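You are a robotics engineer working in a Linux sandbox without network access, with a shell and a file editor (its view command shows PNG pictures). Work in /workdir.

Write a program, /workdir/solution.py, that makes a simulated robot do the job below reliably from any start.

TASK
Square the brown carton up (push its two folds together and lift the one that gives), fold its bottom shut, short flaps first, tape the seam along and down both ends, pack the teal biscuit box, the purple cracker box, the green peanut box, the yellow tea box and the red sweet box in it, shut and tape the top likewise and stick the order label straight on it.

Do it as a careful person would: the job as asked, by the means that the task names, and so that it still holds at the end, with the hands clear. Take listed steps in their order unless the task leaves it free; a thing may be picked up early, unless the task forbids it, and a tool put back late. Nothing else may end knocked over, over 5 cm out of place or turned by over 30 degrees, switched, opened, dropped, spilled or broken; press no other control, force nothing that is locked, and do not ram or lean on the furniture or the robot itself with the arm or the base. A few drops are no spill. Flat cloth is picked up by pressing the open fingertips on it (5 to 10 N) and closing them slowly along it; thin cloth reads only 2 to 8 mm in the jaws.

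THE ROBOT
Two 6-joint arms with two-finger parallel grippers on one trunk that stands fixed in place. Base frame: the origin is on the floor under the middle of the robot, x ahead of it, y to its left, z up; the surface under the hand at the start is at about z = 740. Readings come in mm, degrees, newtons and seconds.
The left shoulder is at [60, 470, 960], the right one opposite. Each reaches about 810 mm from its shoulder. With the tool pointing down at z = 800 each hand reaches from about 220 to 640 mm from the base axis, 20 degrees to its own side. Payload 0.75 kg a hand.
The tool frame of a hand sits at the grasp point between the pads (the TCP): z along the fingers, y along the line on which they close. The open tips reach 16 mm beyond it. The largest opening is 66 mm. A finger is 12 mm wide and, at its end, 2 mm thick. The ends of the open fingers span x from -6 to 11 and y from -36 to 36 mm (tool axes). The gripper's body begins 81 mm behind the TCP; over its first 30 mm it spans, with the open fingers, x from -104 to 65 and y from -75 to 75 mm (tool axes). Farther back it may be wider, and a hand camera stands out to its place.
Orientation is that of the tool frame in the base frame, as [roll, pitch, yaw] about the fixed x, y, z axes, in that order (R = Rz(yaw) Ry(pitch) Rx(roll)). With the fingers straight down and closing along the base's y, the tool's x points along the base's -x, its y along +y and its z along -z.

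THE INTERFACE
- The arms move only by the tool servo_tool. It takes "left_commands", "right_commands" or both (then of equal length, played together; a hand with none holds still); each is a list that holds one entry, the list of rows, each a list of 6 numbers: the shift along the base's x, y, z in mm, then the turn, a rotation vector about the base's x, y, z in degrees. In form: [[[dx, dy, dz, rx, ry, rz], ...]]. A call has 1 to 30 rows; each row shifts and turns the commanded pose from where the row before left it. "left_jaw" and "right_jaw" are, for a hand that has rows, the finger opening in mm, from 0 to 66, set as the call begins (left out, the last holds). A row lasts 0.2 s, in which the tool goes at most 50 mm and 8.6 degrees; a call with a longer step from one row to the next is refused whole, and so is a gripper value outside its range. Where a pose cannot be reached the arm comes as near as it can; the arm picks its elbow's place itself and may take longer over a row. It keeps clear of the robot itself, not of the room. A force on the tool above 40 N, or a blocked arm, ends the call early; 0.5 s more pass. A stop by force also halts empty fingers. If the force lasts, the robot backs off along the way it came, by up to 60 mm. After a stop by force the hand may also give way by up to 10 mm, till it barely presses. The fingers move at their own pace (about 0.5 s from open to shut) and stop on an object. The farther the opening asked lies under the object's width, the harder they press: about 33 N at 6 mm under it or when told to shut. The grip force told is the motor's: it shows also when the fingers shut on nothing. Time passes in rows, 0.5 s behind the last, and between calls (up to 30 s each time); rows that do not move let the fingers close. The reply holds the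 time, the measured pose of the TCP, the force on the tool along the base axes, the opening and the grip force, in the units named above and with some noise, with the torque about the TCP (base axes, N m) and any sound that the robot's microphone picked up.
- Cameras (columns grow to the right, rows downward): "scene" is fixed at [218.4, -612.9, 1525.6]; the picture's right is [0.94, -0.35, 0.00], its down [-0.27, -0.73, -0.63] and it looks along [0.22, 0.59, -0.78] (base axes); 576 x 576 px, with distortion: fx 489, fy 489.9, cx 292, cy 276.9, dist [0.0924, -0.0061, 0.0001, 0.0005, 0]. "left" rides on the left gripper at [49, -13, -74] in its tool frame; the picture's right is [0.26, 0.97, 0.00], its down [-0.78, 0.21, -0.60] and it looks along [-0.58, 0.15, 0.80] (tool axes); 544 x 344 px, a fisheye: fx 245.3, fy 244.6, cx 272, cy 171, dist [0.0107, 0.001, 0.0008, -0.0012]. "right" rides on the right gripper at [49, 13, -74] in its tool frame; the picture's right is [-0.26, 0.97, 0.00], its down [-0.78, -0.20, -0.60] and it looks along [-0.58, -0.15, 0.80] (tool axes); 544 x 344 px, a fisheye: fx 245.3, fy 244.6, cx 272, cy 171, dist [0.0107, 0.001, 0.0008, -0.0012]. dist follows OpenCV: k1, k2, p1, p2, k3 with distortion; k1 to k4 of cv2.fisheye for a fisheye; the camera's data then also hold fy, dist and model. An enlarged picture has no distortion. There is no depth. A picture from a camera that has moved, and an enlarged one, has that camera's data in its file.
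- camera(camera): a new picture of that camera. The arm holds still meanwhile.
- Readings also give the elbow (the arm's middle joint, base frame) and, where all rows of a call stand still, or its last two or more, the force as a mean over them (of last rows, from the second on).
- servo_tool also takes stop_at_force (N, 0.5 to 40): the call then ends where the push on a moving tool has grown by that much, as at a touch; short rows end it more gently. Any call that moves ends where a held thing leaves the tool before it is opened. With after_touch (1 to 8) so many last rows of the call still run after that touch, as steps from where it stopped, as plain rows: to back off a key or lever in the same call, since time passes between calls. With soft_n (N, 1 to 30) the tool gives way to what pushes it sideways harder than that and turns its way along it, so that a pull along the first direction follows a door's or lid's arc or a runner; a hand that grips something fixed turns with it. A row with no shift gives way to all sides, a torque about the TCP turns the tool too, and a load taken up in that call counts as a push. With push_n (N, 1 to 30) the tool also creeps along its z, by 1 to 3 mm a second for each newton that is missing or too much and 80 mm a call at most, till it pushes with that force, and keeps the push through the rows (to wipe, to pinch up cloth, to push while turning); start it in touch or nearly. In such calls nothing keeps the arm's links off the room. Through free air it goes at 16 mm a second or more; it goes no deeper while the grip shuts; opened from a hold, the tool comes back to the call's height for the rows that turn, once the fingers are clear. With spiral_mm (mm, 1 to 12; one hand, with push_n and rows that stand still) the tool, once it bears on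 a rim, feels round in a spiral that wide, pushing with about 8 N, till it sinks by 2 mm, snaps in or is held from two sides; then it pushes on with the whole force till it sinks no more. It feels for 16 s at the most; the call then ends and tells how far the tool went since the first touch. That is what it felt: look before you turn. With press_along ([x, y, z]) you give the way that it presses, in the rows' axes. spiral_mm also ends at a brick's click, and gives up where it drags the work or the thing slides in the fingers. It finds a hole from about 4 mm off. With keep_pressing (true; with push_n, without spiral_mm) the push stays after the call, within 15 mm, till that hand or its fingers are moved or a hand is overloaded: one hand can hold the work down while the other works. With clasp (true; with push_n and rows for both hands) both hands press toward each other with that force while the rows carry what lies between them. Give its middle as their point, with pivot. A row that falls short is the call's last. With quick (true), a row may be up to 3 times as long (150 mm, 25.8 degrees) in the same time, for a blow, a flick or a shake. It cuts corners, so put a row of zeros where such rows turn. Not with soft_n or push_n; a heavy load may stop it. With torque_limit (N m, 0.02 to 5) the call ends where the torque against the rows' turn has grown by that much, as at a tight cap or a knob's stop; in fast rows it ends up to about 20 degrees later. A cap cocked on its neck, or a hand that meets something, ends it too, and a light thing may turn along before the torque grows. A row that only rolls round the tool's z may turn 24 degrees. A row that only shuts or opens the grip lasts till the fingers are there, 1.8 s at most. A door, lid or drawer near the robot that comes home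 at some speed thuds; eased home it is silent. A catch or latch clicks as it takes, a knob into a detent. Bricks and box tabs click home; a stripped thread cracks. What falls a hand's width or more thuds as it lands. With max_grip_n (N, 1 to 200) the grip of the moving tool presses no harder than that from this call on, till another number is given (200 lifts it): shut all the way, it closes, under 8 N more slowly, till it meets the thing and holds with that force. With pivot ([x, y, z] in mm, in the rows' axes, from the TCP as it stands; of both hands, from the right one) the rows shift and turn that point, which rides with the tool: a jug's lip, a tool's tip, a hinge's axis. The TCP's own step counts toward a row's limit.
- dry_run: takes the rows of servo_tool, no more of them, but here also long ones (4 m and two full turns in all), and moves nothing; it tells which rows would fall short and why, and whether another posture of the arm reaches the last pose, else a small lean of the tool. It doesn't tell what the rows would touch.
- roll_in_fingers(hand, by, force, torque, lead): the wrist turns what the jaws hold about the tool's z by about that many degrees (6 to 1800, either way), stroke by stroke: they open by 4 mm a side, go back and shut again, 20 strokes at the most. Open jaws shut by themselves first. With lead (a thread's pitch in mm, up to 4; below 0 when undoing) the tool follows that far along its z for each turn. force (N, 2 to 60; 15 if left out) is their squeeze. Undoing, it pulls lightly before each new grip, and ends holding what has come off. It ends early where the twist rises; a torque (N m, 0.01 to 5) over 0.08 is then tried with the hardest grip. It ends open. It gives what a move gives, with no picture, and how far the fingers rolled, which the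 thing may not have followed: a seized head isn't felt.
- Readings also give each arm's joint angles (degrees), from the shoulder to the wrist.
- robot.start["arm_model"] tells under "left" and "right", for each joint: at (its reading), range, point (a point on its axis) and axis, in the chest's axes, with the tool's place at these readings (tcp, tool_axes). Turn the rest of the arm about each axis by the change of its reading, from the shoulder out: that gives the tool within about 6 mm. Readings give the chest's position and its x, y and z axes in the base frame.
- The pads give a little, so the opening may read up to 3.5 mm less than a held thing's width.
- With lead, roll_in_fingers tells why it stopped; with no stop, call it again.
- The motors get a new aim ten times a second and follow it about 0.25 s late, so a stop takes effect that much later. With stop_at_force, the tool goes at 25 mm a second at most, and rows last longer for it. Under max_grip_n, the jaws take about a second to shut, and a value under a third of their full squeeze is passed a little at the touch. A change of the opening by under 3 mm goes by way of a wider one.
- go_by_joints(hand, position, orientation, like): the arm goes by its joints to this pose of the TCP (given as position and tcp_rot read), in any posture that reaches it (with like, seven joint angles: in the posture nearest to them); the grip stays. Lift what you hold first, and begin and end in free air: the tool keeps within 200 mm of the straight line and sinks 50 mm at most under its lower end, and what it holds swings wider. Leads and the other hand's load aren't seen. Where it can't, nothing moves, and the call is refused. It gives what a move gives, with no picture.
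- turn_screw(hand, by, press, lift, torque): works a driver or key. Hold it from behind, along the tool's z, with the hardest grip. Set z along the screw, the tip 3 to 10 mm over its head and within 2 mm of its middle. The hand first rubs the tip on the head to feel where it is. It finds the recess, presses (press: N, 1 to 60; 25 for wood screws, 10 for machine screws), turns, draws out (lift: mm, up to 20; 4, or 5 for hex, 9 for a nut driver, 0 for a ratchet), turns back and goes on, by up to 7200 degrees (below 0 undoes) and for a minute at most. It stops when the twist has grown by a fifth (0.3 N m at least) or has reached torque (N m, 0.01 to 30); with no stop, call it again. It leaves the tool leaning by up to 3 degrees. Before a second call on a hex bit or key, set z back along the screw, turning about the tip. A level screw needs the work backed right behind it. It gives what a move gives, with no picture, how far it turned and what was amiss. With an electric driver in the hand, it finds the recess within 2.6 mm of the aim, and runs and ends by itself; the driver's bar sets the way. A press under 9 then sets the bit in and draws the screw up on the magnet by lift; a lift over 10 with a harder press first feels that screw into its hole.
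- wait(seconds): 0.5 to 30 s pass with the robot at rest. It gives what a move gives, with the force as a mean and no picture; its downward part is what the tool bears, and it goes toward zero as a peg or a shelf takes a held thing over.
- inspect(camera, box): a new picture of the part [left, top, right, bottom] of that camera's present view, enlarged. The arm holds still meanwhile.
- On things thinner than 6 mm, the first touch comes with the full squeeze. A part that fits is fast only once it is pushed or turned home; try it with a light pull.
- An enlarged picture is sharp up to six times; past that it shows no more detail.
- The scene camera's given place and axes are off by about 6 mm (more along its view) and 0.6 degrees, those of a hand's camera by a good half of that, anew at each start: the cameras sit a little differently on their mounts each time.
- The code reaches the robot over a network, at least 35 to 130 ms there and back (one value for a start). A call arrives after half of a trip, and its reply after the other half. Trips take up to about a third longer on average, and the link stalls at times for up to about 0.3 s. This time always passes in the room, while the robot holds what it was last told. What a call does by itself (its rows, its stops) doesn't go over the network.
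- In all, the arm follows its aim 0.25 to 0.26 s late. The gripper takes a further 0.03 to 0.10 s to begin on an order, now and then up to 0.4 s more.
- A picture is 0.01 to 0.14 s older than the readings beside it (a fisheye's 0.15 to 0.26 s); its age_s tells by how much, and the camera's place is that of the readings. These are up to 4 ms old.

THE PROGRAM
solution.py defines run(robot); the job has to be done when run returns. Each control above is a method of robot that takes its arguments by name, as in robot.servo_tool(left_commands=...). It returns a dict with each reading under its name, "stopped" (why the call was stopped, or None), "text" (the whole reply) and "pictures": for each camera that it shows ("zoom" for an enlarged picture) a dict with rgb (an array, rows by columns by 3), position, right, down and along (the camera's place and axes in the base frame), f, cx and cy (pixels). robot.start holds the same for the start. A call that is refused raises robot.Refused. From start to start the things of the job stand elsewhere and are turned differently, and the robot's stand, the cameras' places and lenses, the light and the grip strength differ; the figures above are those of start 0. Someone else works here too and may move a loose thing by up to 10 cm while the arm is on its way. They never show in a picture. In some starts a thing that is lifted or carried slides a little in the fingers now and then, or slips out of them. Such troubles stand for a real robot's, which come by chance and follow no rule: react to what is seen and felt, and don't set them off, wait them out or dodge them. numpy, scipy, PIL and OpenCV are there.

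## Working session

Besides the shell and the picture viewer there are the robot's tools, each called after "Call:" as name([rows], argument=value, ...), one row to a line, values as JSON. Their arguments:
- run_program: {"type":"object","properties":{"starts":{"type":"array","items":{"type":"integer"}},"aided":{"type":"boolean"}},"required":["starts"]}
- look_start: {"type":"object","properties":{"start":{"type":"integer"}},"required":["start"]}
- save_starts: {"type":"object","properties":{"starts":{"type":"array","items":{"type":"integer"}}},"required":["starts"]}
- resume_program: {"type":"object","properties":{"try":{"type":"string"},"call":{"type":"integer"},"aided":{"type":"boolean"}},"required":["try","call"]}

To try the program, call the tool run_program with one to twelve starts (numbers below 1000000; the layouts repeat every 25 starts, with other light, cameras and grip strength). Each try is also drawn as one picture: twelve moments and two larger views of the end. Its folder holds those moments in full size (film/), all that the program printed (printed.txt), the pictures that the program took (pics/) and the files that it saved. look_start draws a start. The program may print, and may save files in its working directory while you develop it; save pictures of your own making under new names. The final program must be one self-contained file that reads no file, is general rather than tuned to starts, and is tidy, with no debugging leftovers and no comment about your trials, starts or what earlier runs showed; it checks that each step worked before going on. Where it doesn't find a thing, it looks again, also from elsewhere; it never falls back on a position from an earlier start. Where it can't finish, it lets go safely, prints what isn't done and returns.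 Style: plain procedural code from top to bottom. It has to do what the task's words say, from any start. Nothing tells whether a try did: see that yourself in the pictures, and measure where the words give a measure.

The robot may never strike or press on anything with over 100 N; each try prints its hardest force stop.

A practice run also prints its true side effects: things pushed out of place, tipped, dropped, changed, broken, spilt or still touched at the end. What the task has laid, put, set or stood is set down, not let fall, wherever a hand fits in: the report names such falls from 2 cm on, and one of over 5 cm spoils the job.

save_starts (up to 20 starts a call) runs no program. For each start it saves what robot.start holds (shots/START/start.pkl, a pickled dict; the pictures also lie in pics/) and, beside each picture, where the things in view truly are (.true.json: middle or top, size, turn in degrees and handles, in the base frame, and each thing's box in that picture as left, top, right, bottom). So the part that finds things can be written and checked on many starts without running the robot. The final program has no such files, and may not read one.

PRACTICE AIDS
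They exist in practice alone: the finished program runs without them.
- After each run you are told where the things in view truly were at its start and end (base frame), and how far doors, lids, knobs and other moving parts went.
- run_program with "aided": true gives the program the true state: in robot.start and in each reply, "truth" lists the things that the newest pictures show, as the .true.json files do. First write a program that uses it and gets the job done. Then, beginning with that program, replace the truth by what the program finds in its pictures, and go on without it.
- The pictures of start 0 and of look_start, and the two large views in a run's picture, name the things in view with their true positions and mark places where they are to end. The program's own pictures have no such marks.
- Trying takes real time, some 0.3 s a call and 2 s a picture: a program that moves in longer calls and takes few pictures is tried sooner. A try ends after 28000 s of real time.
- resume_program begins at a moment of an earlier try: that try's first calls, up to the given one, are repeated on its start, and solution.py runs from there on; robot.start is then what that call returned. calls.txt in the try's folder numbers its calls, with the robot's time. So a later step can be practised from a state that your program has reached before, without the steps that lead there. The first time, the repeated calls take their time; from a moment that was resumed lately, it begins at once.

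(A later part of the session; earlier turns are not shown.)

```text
truly, at the end (base frame, mm): brown carton middle [494.0, 68.0, 797.0], turned -91.0 degrees; order label middle [203.0, -329.0, 969.0], turned 46.0 degrees; brown carton left wall middle [419.0, 180.0, 797.0], turned to 88.5 degrees (shut 90.0, open 0.0); blue towel middle [386.0, -595.0, 767.0], its own corners [[467.0, -562.0, 768.0], [392.0, -616.0, 752.0], [437.0, -682.0, 756.0], [357.0, -518.0, 748.0]], 21% lying open; white tray middle [389.0, -590.0, 754.0], turned -90.0 degrees; brown carton right wall middle [415.0, -44.0, 797.0], turned to 88.5 degrees (shut 90.0, open 0.0); brown carton right top flap middle [415.0, -6.0, 849.0], turned to 90.0 degrees (shut 90.0, open 0.0); red tape gun middle [529.0, -361.0, 769.0], turned -3.0 degrees; brown carton back top flap middle [379.0, 67.0, 853.0], turned to 90.0 degrees (shut 90.0, open 0.0)
truly, parts that move: brown carton back wall turns from 90 (shut) to 0 (open) degrees: 178 at the start, 45 to 178 on the way, 91.5 at the end; brown carton back bottom flap turns from 90 (shut) to 0 (open) degrees: 0 at the start, -5.7 to 90.3 on the way, 90 at the end; brown carton right bottom flap turns from 90 (shut) to 0 (open) degrees: -0 at the start, -0 to 152.3 on the way, 89.7 at the end; brown carton right wall turns from 90 (shut) to 0 (open) degrees: 2 at the start, 2 to 135 on the way, 88.5 at the end; brown carton front bottom flap turns from 90 (shut) to 0 (open) degrees: 0 at the start, 0 to 90.4 on the way, 90 at the end; brown carton back top flap turns from 90 (shut) to 0 (open) degrees: 0 at the start, -1.4 to 90.3 on the way, 90 at the end; brown carton right top flap turns from 90 (shut) to 0 (open) degrees: -0 at the start, -0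 to 141.3 on the way, 90 at the end; brown carton left bottom flap turns from 90 (shut) to 0 (open) degrees: 0 at the start, 0 to 150 on the way, 89.7 at the end
[42 t74 square_up] Trying again: a fingertip did not come down beside the fold.
[501 t841 pick_box] Trying again: the teal box is not where it was.
[854 t1360 lay_label] Trying again: the carton is not where it was.
[884 t1428 peer] Trying again: the carton was not found.
[912 t1494 peer] Stopped: the carton was not found. Not done: labelling it.
end 1496.7 cpu 156 in recover

start 167: the program ran to its end; ended at 1500 s after 890 calls; force stops 0; side effects: none; picture: runs/083_start167/film.png
truly, at the start (base frame, mm): brown carton middle [438.0, -146.0, 742.0], turned -87.0 degrees; teal biscuit box middle [351.0, 69.0, 758.0], turned 5.0 degrees; brown carton inside top [388.0, -148.0, 818.0], turned -87.0 degrees; purple cracker box middle [323.0, 168.0, 760.0], turned 4.0 degrees; green peanut box middle [540.0, 26.0, 757.0], turned 15.0 degrees; yellow tea box middle [672.0, 147.0, 761.0], turned 80.0 degrees; red sweet box middle [564.0, 116.0, 753.0], turned 43.0 degrees; order label middle [627.0, -228.0, 815.0], turned -97.0 degrees; brown carton back bottom flap middle [351.0, -300.0, 751.0], turned to 0.0 degrees (shut 90.0, open 0.0); brown carton front bottom flap middle [344.0, -150.0, 742.0], turned to 0.0 degrees (shut 90.0, open 0.0); brown carton left bottom flap middle [346.0, -115.0, 748.0], turned to 0.0 degrees (shut 90.0, open 0.0); brown carton back wall middle [444.0, -296.0, 751.0], turned to 178.0 degrees (shut 90.0, open 0.0); brown carton left wall middle [436.0, -111.0, 748.0], turned to 2.0 degrees (shut 90.0, open 0.0); brown carton back top flap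 middle [538.0, -292.0, 751.0], turned to 0.0 degrees (shut 90.0, open 0.0); brown carton front top flap middle [531.0, -142.0, 742.0], turned to 0.0 degrees (shut 90.0, open 0.0); brown carton left top flap middle [526.0, -107.0, 748.0], turned to 0.0 degrees (shut 90.0, open 0.0)
truly, at the end (base frame, mm): brown carton middle [426.0, -108.0, 797.0], turned -47.0 degrees; purple cracker box middle [313.0, -102.0, 767.0], turned -135.0 degrees; order label middle [627.0, -228.0, 815.0], turned -97.0 degrees; brown carton front top flap middle [398.0, -134.0, 853.0], turned to 90.3 degrees (shut 90.0, open 0.0); brown carton right top flap middle [422.0, -218.0, 849.0], turned to 90.3 degrees (shut 90.0, open 0.0); brown carton front bottom flap middle [398.0, -134.0, 742.0], turned to 90.0 degrees (shut 90.0, open 0.0); brown carton left top flap middle [323.0, -108.0, 849.0], turned to 90.0 degrees (shut 90.0, open 0.0); brown carton right wall middle [449.0, -244.0, 797.0], turned to 87.7 degrees (shut 90.0, open 0.0); brown carton back top flap middle [346.0, -192.0, 853.0], turned to 90.0 degrees (shut 90.0, open 0.0); brown carton left wall middle [295.0, -82.0, 797.0], turned to 87.7 degrees (shut 90.0, open 0.0); brown carton back wall middle [318.0, -218.0, 797.0], turned to 92.3 degrees (shut 90.0, open 0.0); label feeder middle [653.0, -231.0, 777.0], turned -97.0 degrees; carton leaflet middle [850.0, -33.0, 873.0], turned -89.0 degrees; red tape gun middle [572.0, -458.0, 769.0], turned 7.0 degrees
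truly, parts that move: brown carton back bottom flap turns from 90 (shut) to 0 (open) degrees: 0 at the start, -6.8 to 90.4 on the way, 90 at the end; brown carton front bottom flap turns from 90 (shut) to 0 (open) degrees: 0 at the start, 0 to 90.4 on the way, 90 at the end; brown carton left bottom flap turns from 90 (shut) to 0 (open) degrees: 0 at the start, 0 to 155.9 on the way, 89.7 at the end; brown carton back wall turns from 90 (shut) to 0 (open) degrees: 178 at the start, 45 to 178 on the way, 92.3 at the end; brown carton left wall turns from 90 (shut) to 0 (open) degrees: 2 at the start, 2 to 93.6 on the way, 87.7 at the end; brown carton back top flap turns from 90 (shut) to 0 (open) degrees: 0 at the start, -0.7 to 90.3 on the way, 90 at the end; brown carton front top flap turns from 90 (shut) to 0 (open) degrees: 0 at the start, -0.1 to 90.3 on the way, 90.3 at the end; brown carton left top flap turns from 90 (shut) to 0 (open) degrees: 0 at the start, 0 to 143.9 on the way, 90 at the end
[550 t957 pick_box] Trying again: the right arm was stopped: stopped in row 4 (right hand): the held thing left the tool; the commanded pose is now the measured one.
[571 t986 pick_box] Trying again: the right arm was stopped: stopped in row 4 (right hand): the held thing left the tool; the commanded pose is now the measured one.
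[653 t1109 pick_box] Trying again: the fingers missed the red box.
[860 t1460 peer] Trying again: the carton was not found.
FAILED in peer call 889 t 1500.1 Cap()

start 170: the program ran to its end; ended at 1263 s after 776 calls; force stops 0; side effects: none; picture: runs/083_start170/film.png
truly, at the start (base frame, mm): teal biscuit box middle [365.0, 171.0, 758.0], turned 0.0 degrees; brown carton inside top [360.0, -11.0, 818.0], turned -73.0 degrees; purple cracker box middle [330.0, 254.0, 760.0], turned 16.0 degrees; green peanut box middle [532.0, 234.0, 757.0], turned 44.0 degrees; yellow tea box middle [677.0, 227.0, 761.0], turned 30.0 degrees; red sweet box middle [600.0, 54.0, 753.0], turned -101.0 degrees; order label middle [633.0, -195.0, 815.0], turned -83.0 degrees; brown carton left bottom flap middle [311.0, 11.0, 748.0], turned to 0.0 degrees (shut 90.0, open 0.0); brown carton front bottom flap middle [317.0, -24.0, 742.0], turned to 0.0 degrees (shut 90.0, open 0.0); brown carton back bottom flap middle [361.0, -167.0, 751.0], turned to 0.0 degrees (shut 90.0, open 0.0); brown carton left wall middle [397.0, 38.0, 748.0], turned to 2.0 degrees (shut 90.0, open 0.0); brown carton right bottom flap middle [375.0, -199.0, 744.0], turned to -0.0 degrees (shut 90.0, open 0.0); brown carton back wall middle [451.0, -139.0, 751.0], turned to 178.0 degrees (shut 90.0, open 0.0); brown carton right wall middle [461.0, -173.0, 744.0], turned to 2.0 degrees (shut 90.0, open 0.0); brown carton left top flap middle [483.0, 64.0, 748.0], turned to 0.0 degrees (shut 90.0, open 0.0); brown carton front top flap middle [497.0, 31.0, 742.0], turned to 0.0 degrees (shut 90.0, open 0.0)
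truly, at the end (base frame, mm): brown carton middle [433.0, -20.0, 797.0], turned -33.0 degrees; order label middle [633.0, -195.0, 815.0], turned -83.0 degrees; brown carton back top flap middle [376.0, -120.0, 853.0], turned to 90.3 degrees (shut 90.0, open 0.0); brown carton back wall middle [355.0, -153.0, 797.0], turned to 92.4 degrees (shut 90.0, open 0.0); brown carton left top flap middle [333.0, -45.0, 849.0], turned to 90.3 degrees (shut 90.0, open 0.0); brown carton right top flap middle [455.0, -128.0, 848.0], turned to 92.0 degrees (shut 90.0, open 0.0); red tape gun middle [451.0, -352.0, 769.0], turned 2.0 degrees; brown carton front top flap middle [413.0, -52.0, 853.0], turned to 90.3 degrees (shut 90.0, open 0.0); brown carton left wall middle [300.0, -26.0, 797.0], turned to 87.6 degrees (shut 90.0, open 0.0); brown carton back bottom flap middle [376.0, -120.0, 742.0], turned to 90.1 degrees (shut 90.0, open 0.0); blue towel middle [386.0, -595.0, 767.0], its own corners [[467.0, -562.0, 768.0], [392.0, -616.0, 752.0], [437.0, -682.0, 756.0], [357.0, -518.0, 748.0]], 21% lying open; brown carton right wall middle [488.0, -147.0, 797.0], turned to 87.6 degrees (shut 90.0, open 0.0); white tray middle [389.0, -590.0, 754.0], turned -90.0 degrees
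truly, parts that move: brown carton left bottom flap turns from 90 (shut) to 0 (open) degrees: 0 at the start, 0 to 151.9 on the way, 89.8 at the end; brown carton front bottom flap turns from 90 (shut) to 0 (open) degrees: 0 at the start, 0 to 90.4 on the way, 90.1 at the end; brown carton back bottom flap turns from 90 (shut) to 0 (open) degrees: 0 at the start, -4.6 to 90.4 on the way, 90.1 at the end; brown carton left wall turns from 90 (shut) to 0 (open) degrees: 2 at the start, 2 to 89.9 on the way, 87.6 at the end; brown carton right bottom flap turns from 90 (shut) to 0 (open) degrees: -0 at the start, -0 to 154.7 on the way, 89.8 at the end; brown carton back wall turns from 90 (shut) to 0 (open) degrees: 178 at the start, 45 to 178 on the way, 92.4 at the end; brown carton right wall turns from 90 (shut) to 0 (open) degrees: 2 at the start, 2 to 135 on the way, 87.6 at the end; brown carton left top flap turns from 90 (shut) to 0 (open) degrees: 0 at the start, 0 to 143.9 on the way, 90.3 at the end
[674 t1089 best_place] Trying again: there is no good place for the carton.
[709 t1156 peer] Trying again: the carton was not found.
[741 t1208 peer] Trying again: the carton was not found.
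[773 t1260 peer] Stopped: the carton was not found. Not done: labelling it.
end 1263.1 cpu 155 in recover

start 171: the program ran to its end; ended at 668 s after 355 calls; force stops 0; side effects: none; picture: runs/083_start171/film.png
truly, at the start (base frame, mm): brown carton middle [434.0, 50.0, 742.0], turned -90.0 degrees; teal biscuit box middle [359.0, 225.0, 758.0], turned 2.0 degrees; brown carton inside top [384.0, 50.0, 818.0], turned -90.0 degrees; purple cracker box middle [364.0, 305.0, 760.0], turned -2.0 degrees; green peanut box middle [668.0, 220.0, 757.0], turned 57.0 degrees; yellow tea box middle [504.0, 305.0, 761.0], turned 2.0 degrees; red sweet box middle [667.0, 115.0, 753.0], turned 4.0 degrees; order label middle [649.0, -145.0, 815.0], turned -90.0 degrees; brown carton back bottom flap middle [340.0, -100.0, 751.0], turned to 0.0 degrees (shut 90.0, open 0.0); brown carton back wall middle [434.0, -100.0, 751.0], turned to 178.0 degrees (shut 90.0, open 0.0); brown carton front bottom flap middle [340.0, 50.0, 742.0], turned to 0.0 degrees (shut 90.0, open 0.0); brown carton left bottom flap middle [344.0, 85.0, 748.0], turned to 0.0 degrees (shut 90.0, open 0.0); brown carton left wall middle [434.0, 85.0, 748.0], turned to 2.0 degrees (shut 90.0, open 0.0); brown carton back top flap middle [528.0, -100.0, 751.0], turned to 0.0 degrees (shut 90.0, open 0.0); brown carton front top flap middle [528.0, 50.0, 742.0], turned to 0.0 degrees (shut 90.0, open 0.0); brown carton left top flap middle [524.0, 85.0, 748.0], turned to 0.0 degrees (shut 90.0, open 0.0)
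truly, at the end (base frame, mm): brown carton middle [285.0, -175.0, 871.0], turned -27.0 degrees; teal biscuit box middle [359.0, 225.0, 758.0], turned 2.0 degrees; brown carton inside top [320.0, -106.0, 921.0], turned -27.0 degrees; purple cracker box middle [364.0, 305.0, 760.0], turned -2.0 degrees; green peanut box middle [668.0, 220.0, 757.0], turned 57.0 degrees; yellow tea box middle [504.0, 305.0, 761.0], turned 2.0 degrees; red sweet box middle [667.0, 115.0, 753.0], turned 4.0 degrees; order label middle [649.0, -145.0, 815.0], turned -90.0 degrees; blue towel middle [386.0, -545.0, 767.0], its own corners [[467.0, -512.0, 768.0], [392.0, -566.0, 752.0], [437.0, -632.0, 756.0], [357.0, -468.0, 748.0]], 21% lying open; white tray middle [389.0, -540.0, 754.0], turned -90.0 degrees; brown carton front bottom flap middle [302.0, -141.0, 927.0], turned to 90.2 degrees (shut 90.0, open 0.0); brown carton right bottom flap middle [389.0, -140.0, 921.0], turned to 93.3 degrees (shut 90.0, open 0.0); brown carton right wall middle [422.0, -158.0, 871.0], turned to 87.5 degrees (shut 90.0, open 0.0); brown carton front top flap middle [285.0, -174.0, 778.0], turned to 1.2 degrees (shut 90.0, open 0.0); red tape gun middle [476.0, -314.0, 769.0], turned 2.0 degrees; brown carton left bottom flap middle [256.0, -76.0, 921.0], turned to 94.0 degrees (shut 90.0, open 0.0)
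truly, parts that move: brown carton back bottom flap turns from 90 (shut) to 0 (open) degrees: 0 at the start, -4.3 to 90.4 on the way, 90.3 at the end; brown carton back wall turns from 90 (shut) to 0 (open) degrees: 178 at the start, 45 to 178 on the way, 92.5 at the end; brown carton front bottom flap turns from 90 (shut) to 0 (open) degrees: 0 at the start, 0 to 90.5 on the way, 90.2 at the end; brown carton left bottom flap turns from 90 (shut) to 0 (open) degrees: 0 at the start, 0 to 156 on the way, 94 at the end; brown carton left wall turns from 90 (shut) to 0 (open) degrees: 2 at the start, 2 to 92 on the way, 87.5 at the end; brown carton back top flap turns from 90 (shut) to 0 (open) degrees: 0 at the start, -1.1 to 4.3 on the way, 0.2 at the end; brown carton front top flap turns from 90 (shut) to 0 (open) degrees: 0 at the start, 0 to 2.1 on the way, 1.2 at the end; brown carton left top flap turns from 90 (shut) to 0 (open) degrees: 0 at the start, 0 to 0 on the way, -0 at the end
[147 t283 hold_flaps] Trying again: the left hand cannot get at the long flaps.
[286 t523 turn_over] Trying again: the carton is not where it was.
[324 t603 peer] Trying again: the carton was not found.
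[352 t665 peer] Stopped: the carton was not found. Not done: turning it over, packing the boxes, shutting and taping its top, labelling it.
end 668.1 cpu 92 in recover

start 172: the program ran to its end; ended at 1231 s after 690 calls; force stops 0; side effects: none; picture: runs/083_start172/film.png
truly, at the start (base frame, mm): brown carton middle [377.0, 65.0, 742.0], turned -86.0 degrees; teal biscuit box middle [378.0, 231.0, 758.0], turned -5.0 degrees; brown carton inside top [328.0, 62.0, 818.0], turned -86.0 degrees; purple cracker box middle [378.0, 305.0, 760.0], turned 4.0 degrees; green peanut box middle [512.0, 245.0, 757.0], turned 8.0 degrees; yellow tea box middle [625.0, 290.0, 761.0], turned -154.0 degrees; red sweet box middle [668.0, 145.0, 753.0], turned 130.0 degrees; order label middle [618.0, -133.0, 815.0], turned -91.0 degrees; brown carton back wall middle [389.0, -84.0, 751.0], turned to 178.0 degrees (shut 90.0, open 0.0); brown carton back bottom flap middle [295.0, -91.0, 751.0], turned to 0.0 degrees (shut 90.0, open 0.0); brown carton front bottom flap middle [284.0, 58.0, 742.0], turned to 0.0 degrees (shut 90.0, open 0.0); brown carton back top flap middle [482.0, -77.0, 751.0], turned to 0.0 degrees (shut 90.0, open 0.0); brown carton left wall middle [374.0, 100.0, 748.0], turned to 2.0 degrees (shut 90.0, open 0.0); brown carton left bottom flap middle [285.0, 93.0, 748.0], turned to 0.0 degrees (shut 90.0, open 0.0); brown carton front top flap middle [471.0, 73.0, 742.0], turned to 0.0 degrees (shut 90.0, open 0.0); brown carton left top flap middle [464.0, 107.0, 748.0], turned to 0.0 degrees (shut 90.0, open 0.0)
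truly, at the end (base frame, mm): brown carton middle [422.0, -48.0, 797.0], turned -40.0 degrees; order label middle [618.0, -133.0, 815.0], turned -91.0 degrees; blue towel middle [386.0, -545.0, 767.0], its own corners [[467.0, -512.0, 768.0], [392.0, -566.0, 752.0], [437.0, -632.0, 756.0], [357.0, -468.0, 748.0]], 21% lying open; white tray middle [389.0, -540.0, 754.0], turned -90.0 degrees; brown carton back top flap middle [352.0, -139.0, 853.0], turned to 90.1 degrees (shut 90.0, open 0.0); brown carton back wall middle [327.0, -168.0, 797.0], turned to 92.2 degrees (shut 90.0, open 0.0); red tape gun middle [447.0, -293.0, 769.0], turned -1.0 degrees; brown carton right top flap middle [430.0, -157.0, 849.0], turned to 90.7 degrees (shut 90.0, open 0.0); yellow collar middle [547.0, -463.0, 762.0], turned 90.0 degrees; brown carton right wall middle [460.0, -180.0, 797.0], turned to 87.8 degrees (shut 90.0, open 0.0); red ticket holder middle [572.0, -518.0, 766.0], turned -180.0 degrees; silver stem middle [600.0, -462.0, 796.0], turned 90.0 degrees; brown carton back bottom flap middle [352.0, -139.0, 742.0], turned to 90.0 degrees (shut 90.0, open 0.0); brown carton left top flap middle [319.0, -59.0, 848.0], turned to 92.3 degrees (shut 90.0, open 0.0); brown carton front top flap middle [397.0, -77.0, 853.0], turned to 90.4 degrees (shut 90.0, open 0.0); black parts block middle [594.0, -490.0, 752.0], turned -90.0 degrees
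truly, parts that move: brown carton back wall turns from 90 (shut) to 0 (open) degrees: 178 at the start, 45 to 178 on the way, 92.2 at the end; brown carton back bottom flap turns from 90 (shut) to 0 (open) degrees: 0 at the start, -7 to 90.4 on the way, 90 at the end; brown carton front bottom flap turns from 90 (shut) to 0 (open) degrees: 0 at the start, 0 to 90.5 on the way, 90 at the end; brown carton back top flap turns from 90 (shut) to 0 (open) degrees: 0 at the start, -1.3 to 90.4 on the way, 90.1 at the end; brown carton left wall turns from 90 (shut) to 0 (open) degrees: 2 at the start, 2 to 135 on the way, 87.8 at the end; brown carton left bottom flap turns from 90 (shut) to 0 (open) degrees: 0 at the start, 0 to 157 on the way, 89.7 at the end; brown carton front top flap turns from 90 (shut) to 0 (open) degrees: 0 at the start, 0 to 90.4 on the way, 90.4 at the end; brown carton left top flap turns from 90 (shut) to 0 (open) degrees: 0 at the start, 0 to 152.6 on the way, 92.3 at the end
[603 t1054 peer] Trying again: the carton was not found.
[631 t1112 peer] Trying again: the carton was not found.
[659 t1169 peer] Trying again: the carton was not found.
[687 t1228 peer] Stopped: the carton was not found. Not done: labelling it.
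end 1231.0 cpu 124 in recover

start 174: the program ran to its end; ended at 470 s after 217 calls; force stops 0; side effects: none; picture: runs/083_start174/film.png
truly, at the start (base frame, mm): brown carton middle [364.0, -19.0, 742.0], turned -70.0 degrees; teal biscuit box middle [340.0, 154.0, 758.0], turned 7.0 degrees; brown carton inside top [317.0, -36.0, 818.0], turned -70.0 degrees; purple cracker box middle [356.0, 260.0, 760.0], turned -9.0 degrees; green peanut box middle [518.0, 176.0, 757.0], turned 12.0 degrees; yellow tea box middle [475.0, 263.0, 761.0], turned -90.0 degrees; red sweet box middle [567.0, 47.0, 753.0], turned 31.0 degrees; order label middle [634.0, -106.0, 815.0], turned -97.0 degrees; brown carton front bottom flap middle [276.0, -51.0, 742.0], turned to 0.0 degrees (shut 90.0, open 0.0); brown carton back bottom flap middle [326.0, -192.0, 751.0], turned to 0.0 degrees (shut 90.0, open 0.0); brown carton back wall middle [414.0, -160.0, 751.0], turned to 178.0 degrees (shut 90.0, open 0.0); brown carton left bottom flap middle [267.0, -16.0, 748.0], turned to 0.0 degrees (shut 90.0, open 0.0); brown carton left wall middle [352.0, 14.0, 748.0], turned to 2.0 degrees (shut 90.0, open 0.0); brown carton front top flap middle [452.0, 12.0, 742.0], turned to 0.0 degrees (shut 90.0, open 0.0); brown carton left top flap middle [437.0, 44.0, 748.0], turned to 0.0 degrees (shut 90.0, open 0.0); brown carton back top flap middle [503.0, -129.0, 751.0], turned to 0.0 degrees (shut 90.0, open 0.0)
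truly, at the end (base frame, mm): brown carton middle [402.0, -71.0, 871.0], turned -36.0 degrees; teal biscuit box middle [340.0, 155.0, 758.0], turned 6.0 degrees; purple cracker box middle [356.0, 260.0, 760.0], turned -9.0 degrees; green peanut box middle [518.0, 176.0, 757.0], turned 12.0 degrees; yellow tea box middle [475.0, 263.0, 761.0], turned -90.0 degrees; red sweet box middle [568.0, 49.0, 753.0], turned 31.0 degrees; order label middle [634.0, -106.0, 815.0], turned -97.0 degrees; blue towel middle [386.0, -595.0, 767.0], its own corners [[467.0, -562.0, 768.0], [392.0, -616.0, 752.0], [437.0, -682.0, 756.0], [357.0, -518.0, 748.0]], 21% lying open; white tray middle [389.0, -590.0, 754.0], turned -90.0 degrees; red tape gun middle [464.0, -365.0, 769.0], turned 15.0 degrees; brown carton left bottom flap middle [360.0, 53.0, 961.0], turned to 0.1 degrees (shut 90.0, open 0.0); yellow collar middle [547.0, -513.0, 762.0], turned 90.0 degrees; brown carton left wall middle [360.0, 54.0, 871.0], turned to 85.7 degrees (shut 90.0, open 0.0); brown carton front bottom flap middle [401.0, -72.0, 965.0], turned to -1.2 degrees (shut 90.0, open 0.0); silver stem middle [600.0, -512.0, 796.0], turned 90.0 degrees; red ticket holder middle [572.0, -568.0, 766.0], turned -180.0 degrees
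truly, parts that move: brown carton front bottom flap turns from 90 (shut) to 0 (open) degrees: 0 at the start, -1.6 to 0.2 on the way, -1.2 at the end; brown carton back bottom flap turns from 90 (shut) to 0 (open) degrees: 0 at the start, -9.2 to 0 on the way, -4.5 at the end; brown carton back wall turns from 90 (shut) to 0 (open) degrees: 178 at the start, 45 to 178 on the way, 94.3 at the end; brown carton left bottom flap turns from 90 (shut) to 0 (open) degrees: 0 at the start, 0 to 1.3 on the way, 0.1 at the end; brown carton left wall turns from 90 (shut) to 0 (open) degrees: 2 at the start, 2 to 93.8 on the way, 85.7 at the end; brown carton front top flap turns from 90 (shut) to 0 (open) degrees: 0 at the start, 0 to 1.2 on the way, 1.2 at the end; brown carton left top flap turns from 90 (shut) to 0 (open) degrees: 0 at the start, 0 to 0 on the way, 0 at the end; brown carton back top flap turns from 90 (shut) to 0 (open) degrees: 0 at the start, 0 to 0 on the way, 0 at the end
[110 t238 best_place] Trying again: there is no good place for the carton.
[123 t266 best_place] Trying again: there is no good place for the carton.
[136 t292 best_place] Trying again: there is no good place for the carton.
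[149 t317 best_place] Trying again: there is no good place for the carton.
[162 t342 best_place] Trying again: there is no good place for the carton.
[175 t367 best_place] Trying again: there is no good place for the carton.
[188 t394 best_place] Trying again: there is no good place for the carton.
[201 t420 best_place] Trying again: there is no good place for the carton.
[214 t447 best_place] Stopped: there is no good place for the carton. Not done: shutting and taping its bottom, turning it over, packing the boxes, shutting and taping its top, labelling it.
end 470.0 cpu 253 in recover

start 155: the program ran to its end; ended at 1237 s after 742 calls; force stops 0; side effects: none; picture: runs/083_start155/film.png
truly, at the start (base frame, mm): brown carton middle [396.0, -32.0, 742.0], turned -100.0 degrees; teal biscuit box middle [389.0, 160.0, 758.0], turned 6.0 degrees; brown carton inside top [347.0, -23.0, 818.0], turned -100.0 degrees; purple cracker box middle [345.0, 254.0, 760.0], turned 7.0 degrees; green peanut box middle [648.0, 77.0, 757.0], turned -133.0 degrees; yellow tea box middle [648.0, 249.0, 761.0], turned -89.0 degrees; red sweet box middle [528.0, 206.0, 753.0], turned 63.0 degrees; order label middle [629.0, -179.0, 815.0], turned -106.0 degrees; brown carton back bottom flap middle [277.0, -163.0, 751.0], turned to 0.0 degrees (shut 90.0, open 0.0); brown carton back wall middle [369.0, -180.0, 751.0], turned to 178.0 degrees (shut 90.0, open 0.0); brown carton left bottom flap middle [313.0, 18.0, 748.0], turned to 0.0 degrees (shut 90.0, open 0.0); brown carton left wall middle [402.0, 3.0, 748.0], turned to 2.0 degrees (shut 90.0, open 0.0); brown carton front bottom flap middle [303.0, -16.0, 742.0], turned to 0.0 degrees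 (shut 90.0, open 0.0); brown carton back top flap middle [462.0, -196.0, 751.0], turned to 0.0 degrees (shut 90.0, open 0.0); brown carton left top flap middle [491.0, -13.0, 748.0], turned to 0.0 degrees (shut 90.0, open 0.0); brown carton front top flap middle [488.0, -49.0, 742.0], turned to 0.0 degrees (shut 90.0, open 0.0)
truly, at the end (base frame, mm): brown carton middle [490.0, 55.0, 797.0], turned -100.0 degrees; order label middle [377.0, 74.0, 855.0], turned -9.0 degrees; blue towel middle [386.0, -595.0, 767.0], its own corners [[467.0, -562.0, 768.0], [392.0, -616.0, 752.0], [437.0, -682.0, 756.0], [357.0, -518.0, 748.0]], 21% lying open; white tray middle [389.0, -590.0, 754.0], turned -90.0 degrees; brown carton back top flap middle [375.0, 70.0, 853.0], turned to 90.3 degrees (shut 90.0, open 0.0); brown carton left top flap middle [428.0, 138.0, 849.0], turned to 90.4 degrees (shut 90.0, open 0.0); brown carton back wall middle [337.0, 77.0, 797.0], turned to 92.2 degrees (shut 90.0, open 0.0); brown carton left wall middle [433.0, 176.0, 797.0], turned to 87.8 degrees (shut 90.0, open 0.0); yellow collar middle [547.0, -513.0, 762.0], turned 90.0 degrees; brown carton front top flap middle [452.0, 62.0, 853.0], turned to 90.2 degrees (shut 90.0, open 0.0); silver stem middle [600.0, -512.0, 796.0], turned 90.0 degrees; red ticket holder middle [572.0, -568.0, 766.0], turned -180.0 degrees; brown carton right top flap middle [399.0, -6.0, 849.0], turned to 90.0 degrees (shut 90.0, open 0.0)
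truly, parts that move: brown carton back bottom flap turns from 90 (shut) to 0 (open) degrees: 0 at the start, -10.6 to 90.4 on the way, 90 at the end; brown carton back wall turns from 90 (shut) to 0 (open) degrees: 178 at the start, 45 to 178 on the way, 92.2 at the end; brown carton left bottom flap turns from 90 (shut) to 0 (open) degrees: 0 at the start, 0 to 155.7 on the way, 89.7 at the end; brown carton left wall turns from 90 (shut) to 0 (open) degrees: 2 at the start, 2 to 91.6 on the way, 87.8 at the end; brown carton front bottom flap turns from 90 (shut) to 0 (open) degrees: 0 at the start, 0 to 90.4 on the way, 90 at the end; brown carton back top flap turns from 90 (shut) to 0 (open) degrees: 0 at the start, -1.2 to 90.4 on the way, 90.3 at the end; brown carton left top flap turns from 90 (shut) to 0 (open) degrees: 0 at the start, 0 to 149.5 on the way, 90.4 at the end; brown carton front top flap turns from 90 (shut) to 0 (open) degrees: 0 at the start, 0 to 90.4 on the way, 90.2 at the end
end 1236.6 cpu 132 in smooth_label

start 165: the program ran to its end; ended at 1291 s after 771 calls; force stops 0; side effects: none; picture: runs/083_start165/film.png
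truly, at the start (base frame, mm): brown carton middle [401.0, -193.0, 742.0], turned -108.0 degrees; teal biscuit box middle [457.0, 67.0, 758.0], turned 92.0 degrees; brown carton inside top [353.0, -178.0, 818.0], turned -108.0 degrees; purple cracker box middle [316.0, 123.0, 760.0], turned -16.0 degrees; green peanut box middle [604.0, -234.0, 757.0], turned 168.0 degrees; yellow tea box middle [613.0, -30.0, 761.0], turned -46.0 degrees; red sweet box middle [563.0, 96.0, 753.0], turned -36.0 degrees; order label middle [565.0, -354.0, 815.0], turned -92.0 degrees; brown carton back wall middle [355.0, -335.0, 751.0], turned to 178.0 degrees (shut 90.0, open 0.0); brown carton back bottom flap middle [265.0, -307.0, 751.0], turned to 0.0 degrees (shut 90.0, open 0.0); brown carton front bottom flap middle [311.0, -164.0, 742.0], turned to 0.0 degrees (shut 90.0, open 0.0); brown carton left wall middle [411.0, -159.0, 748.0], turned to 2.0 degrees (shut 90.0, open 0.0); brown carton left bottom flap middle [326.0, -132.0, 748.0], turned to 0.0 degrees (shut 90.0, open 0.0); brown carton right wall middle [344.0, -369.0, 744.0], turned to 2.0 degrees (shut 90.0, open 0.0); brown carton right bottom flap middle [258.0, -341.0, 744.0], turned to -0.0 degrees (shut 90.0, open 0.0); brown carton back top flap middle [444.0, -364.0, 751.0], turned to 0.0 degrees (shut 90.0, open 0.0)
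truly, at the end (base frame, mm): brown carton middle [476.0, -92.0, 797.0], turned -50.0 degrees; order label middle [565.0, -354.0, 815.0], turned -92.0 degrees; brown carton back top flap middle [390.0, -169.0, 853.0], turned to 90.3 degrees (shut 90.0, open 0.0); brown carton back wall middle [361.0, -194.0, 797.0], turned to 92.2 degrees (shut 90.0, open 0.0); brown carton left top flap middle [372.0, -85.0, 849.0], turned to 90.4 degrees (shut 90.0, open 0.0); brown carton left wall middle [347.0, -57.0, 797.0], turned to 87.8 degrees (shut 90.0, open 0.0); brown carton right top flap middle [464.0, -200.0, 848.0], turned to 92.1 degrees (shut 90.0, open 0.0); brown carton front top flap middle [446.0, -116.0, 853.0], turned to 90.3 degrees (shut 90.0, open 0.0); brown carton back bottom flap middle [390.0, -169.0, 742.0], turned to 90.1 degrees (shut 90.0, open 0.0); brown carton right wall middle [489.0, -229.0, 797.0], turned to 87.8 degrees (shut 90.0, open 0.0)
truly, parts that move: brown carton back wall turns from 90 (shut) to 0 (open) degrees: 178 at the start, 45 to 178 on the way, 92.2 at the end; brown carton back bottom flap turns from 90 (shut) to 0 (open) degrees: 0 at the start, -4.6 to 90.5 on the way, 90.1 at the end; brown carton front bottom flap turns from 90 (shut) to 0 (open) degrees: 0 at the start, 0 to 90.4 on the way, 90.1 at the end; brown carton left wall turns from 90 (shut) to 0 (open) degrees: 2 at the start, 2 to 89.9 on the way, 87.8 at the end; brown carton left bottom flap turns from 90 (shut) to 0 (open) degrees: 0 at the start, 0 to 155.3 on the way, 89.8 at the end; brown carton right wall turns from 90 (shut) to 0 (open) degrees: 2 at the start, 2 to 135 on the way, 87.8 at the end; brown carton right bottom flap turns from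 90 (shut) to 0 (open) degrees: -0 at the start, -0 to 155.7 on the way, 89.8 at the end; brown carton back top flap turns from 90 (shut) to 0 (open) degrees: 0 at the start, -1.4 to 90.4 on the way, 90.3 at the end
[313 t572 pick_box] Trying again: the left arm was stopped: stopped in row 4 (left hand): the held thing left the tool; the commanded pose is now the measured one.
[684 t1137 best_place] Trying again: there is no good place for the carton.
[712 t1196 peer] Trying again: the carton was not found.
[740 t1242 peer] Trying again: the carton was not found.
[768 t1288 peer] Stopped: the carton was not found. Not done: labelling it.
end 1291.0 cpu 159 in recover

start 161: the program ran to its end; ended at 1352 s after 805 calls; force stops 0; side effects: order tea was dropped, not set down; yellow tea box was let fall 12 cm into its place; picture: runs/083_start161/film.png
truly, at the start (base frame, mm): brown carton middle [348.0, -157.0, 742.0], turned -73.0 degrees; teal biscuit box middle [579.0, 72.0, 758.0], turned 140.0 degrees; brown carton inside top [301.0, -171.0, 818.0], turned -73.0 degrees; purple cracker box middle [319.0, 36.0, 760.0], turned 12.0 degrees; green peanut box middle [425.0, 104.0, 757.0], turned 97.0 degrees; yellow tea box middle [612.0, -44.0, 761.0], turned -84.0 degrees; red sweet box middle [576.0, -176.0, 753.0], turned -95.0 degrees; order label middle [585.0, -325.0, 815.0], turned -91.0 degrees; brown carton left top flap middle [424.0, -97.0, 748.0], turned to 0.0 degrees (shut 90.0, open 0.0); brown carton back bottom flap middle [302.0, -328.0, 751.0], turned to 0.0 degrees (shut 90.0, open 0.0); brown carton left wall middle [338.0, -123.0, 748.0], turned to 2.0 degrees (shut 90.0, open 0.0); brown carton back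 wall middle [391.0, -301.0, 751.0], turned to 178.0 degrees (shut 90.0, open 0.0); brown carton right bottom flap middle [315.0, -360.0, 744.0], turned to -0.0 degrees (shut 90.0, open 0.0); brown carton front bottom flap middle [258.0, -184.0, 742.0], turned to 0.0 degrees (shut 90.0, open 0.0); brown carton right wall middle [402.0, -334.0, 744.0], turned to 2.0 degrees (shut 90.0, open 0.0); brown carton left bottom flap middle [252.0, -149.0, 748.0], turned to 0.0 degrees (shut 90.0, open 0.0)
truly, at the end (base frame, mm): brown carton middle [408.0, -161.0, 797.0], turned -36.0 degrees; teal biscuit box middle [299.0, -170.0, 765.0], turned 56.0 degrees; purple cracker box middle [440.0, -261.0, 767.0], turned 56.0 degrees; green peanut box middle [351.0, -186.0, 764.0], turned 56.0 degrees; yellow tea box middle [472.0, 124.0, 761.0], turned -147.0 degrees; red sweet box middle [576.0, -176.0, 753.0], turned -95.0 degrees; order label middle [585.0, -325.0, 815.0], turned -91.0 degrees; brown carton back top flap middle [323.0, -288.0, 891.0], turned to 0.9 degrees (shut 90.0, open 0.0); brown carton left top flap middle [275.0, -159.0, 887.0], turned to 0.1 degrees (shut 90.0, open 0.0); brown carton back wall middle [322.0, -288.0, 797.0], turned to 92.3 degrees (shut 90.0, open 0.0); brown carton left wall middle [275.0, -159.0, 797.0], turned to 87.7 degrees (shut 90.0, open 0.0); brown carton front top flap middle [408.0, -162.0, 891.0], turned to 1.3 degrees (shut 90.0, open 0.0); brown carton right top flap middle [455.0, -291.0, 887.0], turned to 0.2 degrees (shut 90.0, open 0.0); brown carton back bottom flap middle [345.0, -258.0, 742.0], turned to 90.1 degrees (shut 90.0, open 0.0); brown carton right wall middle [455.0, -291.0, 797.0], turned to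 87.7 degrees (shut 90.0, open 0.0); red tape gun middle [430.0, -523.0, 769.0], turned 13.0 degrees
truly, parts that move: brown carton left top flap turns from 90 (shut) to 0 (open) degrees: 0 at the start, 0 to 0.3 on the way, 0.1 at the end; brown carton back bottom flap turns from 90 (shut) to 0 (open) degrees: 0 at the start, -7.5 to 90.5 on the way, 90.1 at the end; brown carton left wall turns from 90 (shut) to 0 (open) degrees: 2 at the start, 2 to 93.8 on the way, 87.7 at the end; brown carton back wall turns from 90 (shut) to 0 (open) degrees: 178 at the start, 45 to 178 on the way, 92.3 at the end; brown carton right bottom flap turns from 90 (shut) to 0 (open) degrees: -0 at the start, -0 to 155.6 on the way, 89.9 at the end; brown carton front bottom flap turns from 90 (shut) to 0 (open) degrees: 0 at the start, -1 to 90.4 on the way, 90.2 at the end; brown carton right wall turns from 90 (shut) to 0 (open) degrees: 2 at the start, 2 to 135 on the way, 87.7 at the end; brown carton left bottom flap turns from 90 (shut) to 0 (open) degrees: 0 at the start, 0 to 153.6 on the way, 89.9 at the end
[50 t89 square_up] Trying again: the carton lifted without opening.
[489 t906 pick_box] Trying again: the fingers missed the teal box.
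[504 t927 pick_box] Trying again: the fingers missed the teal box.
[518 t946 pick_box] Trying again: the fingers missed the teal box.
[533 t967 pick_box] Trying again: the fingers missed the teal box.
[548 t989 pick_box] Trying again: the fingers missed the teal box.
[561 t1008 pick_box] Trying again: the fingers missed the teal box.
[575 t1028 pick_box] Trying again: the fingers missed the teal box.
[590 t1048 pick_box] Trying again: the fingers missed the teal box.
[626 t1099 pick_box] Trying again: the fingers missed the teal box.
[636 t1113 pick_box] Trying again: the teal box is not where it was.
[651 t1133 pick_box] Trying again: the fingers missed the teal box.
[775 t1309 pick_box] Trying again: the right arm was stopped: stopped in row 9 (right hand): the held thing left the tool; the commanded pose is now the measured one.
[785 t1324 pick_box] Trying again: the yellow box is not where it was.
[799 t1343 pick_box] Stopped: the fingers missed the yellow box. Not done: packing the boxes, shutting and taping its top, labelling it.
[804 t1352 recover] Not confirmed: no tape was seen on the left part of the seam.
[804 t1352 recover] Not confirmed: no tape was seen on the left end.
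end 1351.8 cpu 173 in recover

start 168: the program ran to its end; ended at 1501 s after 828 calls; force stops 0; side effects: none; picture: runs/083_start168/film.png
truly, at the start (base frame, mm): brown carton middle [396.0, -104.0, 742.0], turned -85.0 degrees; teal biscuit box middle [491.0, 67.0, 758.0], turned -167.0 degrees; brown carton inside top [347.0, -108.0, 818.0], turned -85.0 degrees; purple cracker box middle [349.0, 131.0, 760.0], turned -76.0 degrees; green peanut box middle [626.0, -112.0, 757.0], turned -84.0 degrees; yellow tea box middle [490.0, 165.0, 761.0], turned -5.0 degrees; red sweet box middle [650.0, 137.0, 753.0], turned 30.0 degrees; order label middle [634.0, -298.0, 815.0], turned -85.0 degrees; brown carton back bottom flap middle [315.0, -261.0, 751.0], turned to 0.0 degrees (shut 90.0, open 0.0); brown carton back wall middle [408.0, -254.0, 751.0], turned to 178.0 degrees (shut 90.0, open 0.0); brown carton front bottom flap middle [303.0, -112.0, 742.0], turned to 0.0 degrees (shut 90.0, open 0.0); brown carton back top flap middle [502.0, -246.0, 751.0], turned to 0.0 degrees (shut 90.0, open 0.0); brown carton left bottom flap middle [304.0, -77.0, 748.0], turned to 0.0 degrees (shut 90.0, open 0.0); brown carton left wall middle [393.0, -69.0, 748.0], turned to 2.0 degrees (shut 90.0, open 0.0); brown carton front top flap middle [490.0, -97.0, 742.0], turned to 0.0 degrees (shut 90.0, open 0.0); brown carton left top flap middle [483.0, -62.0, 748.0], turned to 0.0 degrees (shut 90.0, open 0.0)
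truly, at the end (base frame, mm): brown carton middle [472.0, -82.0, 797.0], turned -47.0 degrees; order label middle [634.0, -298.0, 815.0], turned -85.0 degrees; brown carton right wall middle [494.0, -218.0, 797.0], turned to 87.5 degrees (shut 90.0, open 0.0); brown carton right top flap middle [467.0, -191.0, 848.0], turned to 92.1 degrees (shut 90.0, open 0.0); red tape gun middle [528.0, -479.0, 769.0], turned 1.0 degrees; brown carton right bottom flap middle [467.0, -191.0, 745.0], turned to 89.7 degrees (shut 90.0, open 0.0); brown carton back top flap middle [385.0, -171.0, 877.0], turned to 51.3 degrees (shut 90.0, open 0.0); label feeder middle [660.0, -296.0, 777.0], turned -85.0 degrees; brown carton back wall middle [363.0, -191.0, 798.0], turned to 92.5 degrees (shut 90.0, open 0.0); brown carton back bottom flap middle [391.0, -165.0, 742.0], turned to 90.0 degrees (shut 90.0, open 0.0); brown carton front top flap middle [471.0, -82.0, 891.0], turned to 0.7 degrees (shut 90.0, open 0.0); brown carton front bottom flap middle [444.0, -108.0, 742.0], turned to 89.9 degrees (shut 90.0, open 0.0); brown carton left top flap middle [368.0, -81.0, 851.0], turned to 87.1 degrees (shut 90.0, open 0.0); yellow collar middle [547.0, -613.0, 762.0], turned 90.0 degrees; silver stem middle [600.0, -612.0, 796.0], turned 90.0 degrees; brown carton left wall middle [341.0, -55.0, 797.0], turned to 87.5 degrees (shut 90.0, open 0.0)
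truly, parts that move: brown carton back bottom flap turns from 90 (shut) to 0 (open) degrees: 0 at the start, -4.2 to 90.4 on the way, 90 at the end; brown carton back wall turns from 90 (shut) to 0 (open) degrees: 178 at the start, 45 to 178 on the way, 92.5 at the end; brown carton front bottom flap turns from 90 (shut) to 0 (open) degrees: 0 at the start, 0 to 90.4 on the way, 89.9 at the end; brown carton back top flap turns from 90 (shut) to 0 (open) degrees: 0 at the start, -1 to 90.3 on the way, 51.3 at the end; brown carton left bottom flap turns from 90 (shut) to 0 (open) degrees: 0 at the start, 0 to 156.8 on the way, 89.7 at the end; brown carton left wall turns from 90 (shut) to 0 (open) degrees: 2 at the start, 2 to 92.1 on the way, 87.5 at the end; brown carton front top flap turns from 90 (shut) to 0 (open) degrees: 0 at the start, 0 to 7.1 on the way, 0.7 at the end; brown carton left top flap turns from 90 (shut) to 0 (open) degrees: 0 at the start, 0 to 144 on the way, 87.1 at the end
[325 t632 pick_box] Trying again: the green box is not where it was.
[533 t934 pick_box] Trying again: the fingers missed the red box.
[631 t1118 fold_long_flap] Trying again: the carton is not where it was.
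[662 t1178 peer] Trying again: the carton was not found.
[690 t1232 peer] Trying again: the carton was not found.
[718 t1285 peer] Trying again: the carton was not found.
[746 t1339 peer] Trying again: the carton was not found.
[774 t1394 peer] Trying again: the carton was not found.
[802 t1449 peer] Trying again: the carton was not found.
FAILED in peer call 827 t 1500.4 Cap()
```

```bash
cd /workdir && ls runs | tail -15 && wc -l src/* && cat tools/mk.sh
```

```text
081_start147
081_start149
082_start2
083_start155
083_start161
083_start163
083_start164
083_start165
083_start166
083_start167
083_start168
083_start170
083_start171
083_start172
083_start174
   206 src/00_base.py
   183 src/10_robot.py
   292 src/15_room.py
   246 src/20_calib.py
    92 src/30_things.py
   161 src/33_match.py
   256 src/35_find.py
   271 src/40_square.py
    91 src/60_flaps.py
   176 src/70_tape.py
    84 src/75_flip.py
   243 src/80_pack.py
    93 src/85_label.py
   166 src/88_places.py
   173 src/90_run.py
  2733 total
#!/bin/bash
# mk.sh run from to [all]: the marks between two calls
f=$(ls /workdir/runs/$1/marks.txt)
awk -v a=$2 -v b=$3 -v all=$4 '{ if (match($0,/^ *[<[][0-9]+[]>]/)) {s=substr($0,RSTART,RLENGTH); gsub(/[^0-9]/,"",s); n=s+0} else if (match($0,/ call [0-9]+/)) {n=substr($0,RSTART+6,RLENGTH-6)+0}; if (n>=a && n<=b && (all!="" || $0 ~ /^(==|  <|Trying|Stopped|   ->)|STOP/)) print substr($0,1,210)}' $f
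```

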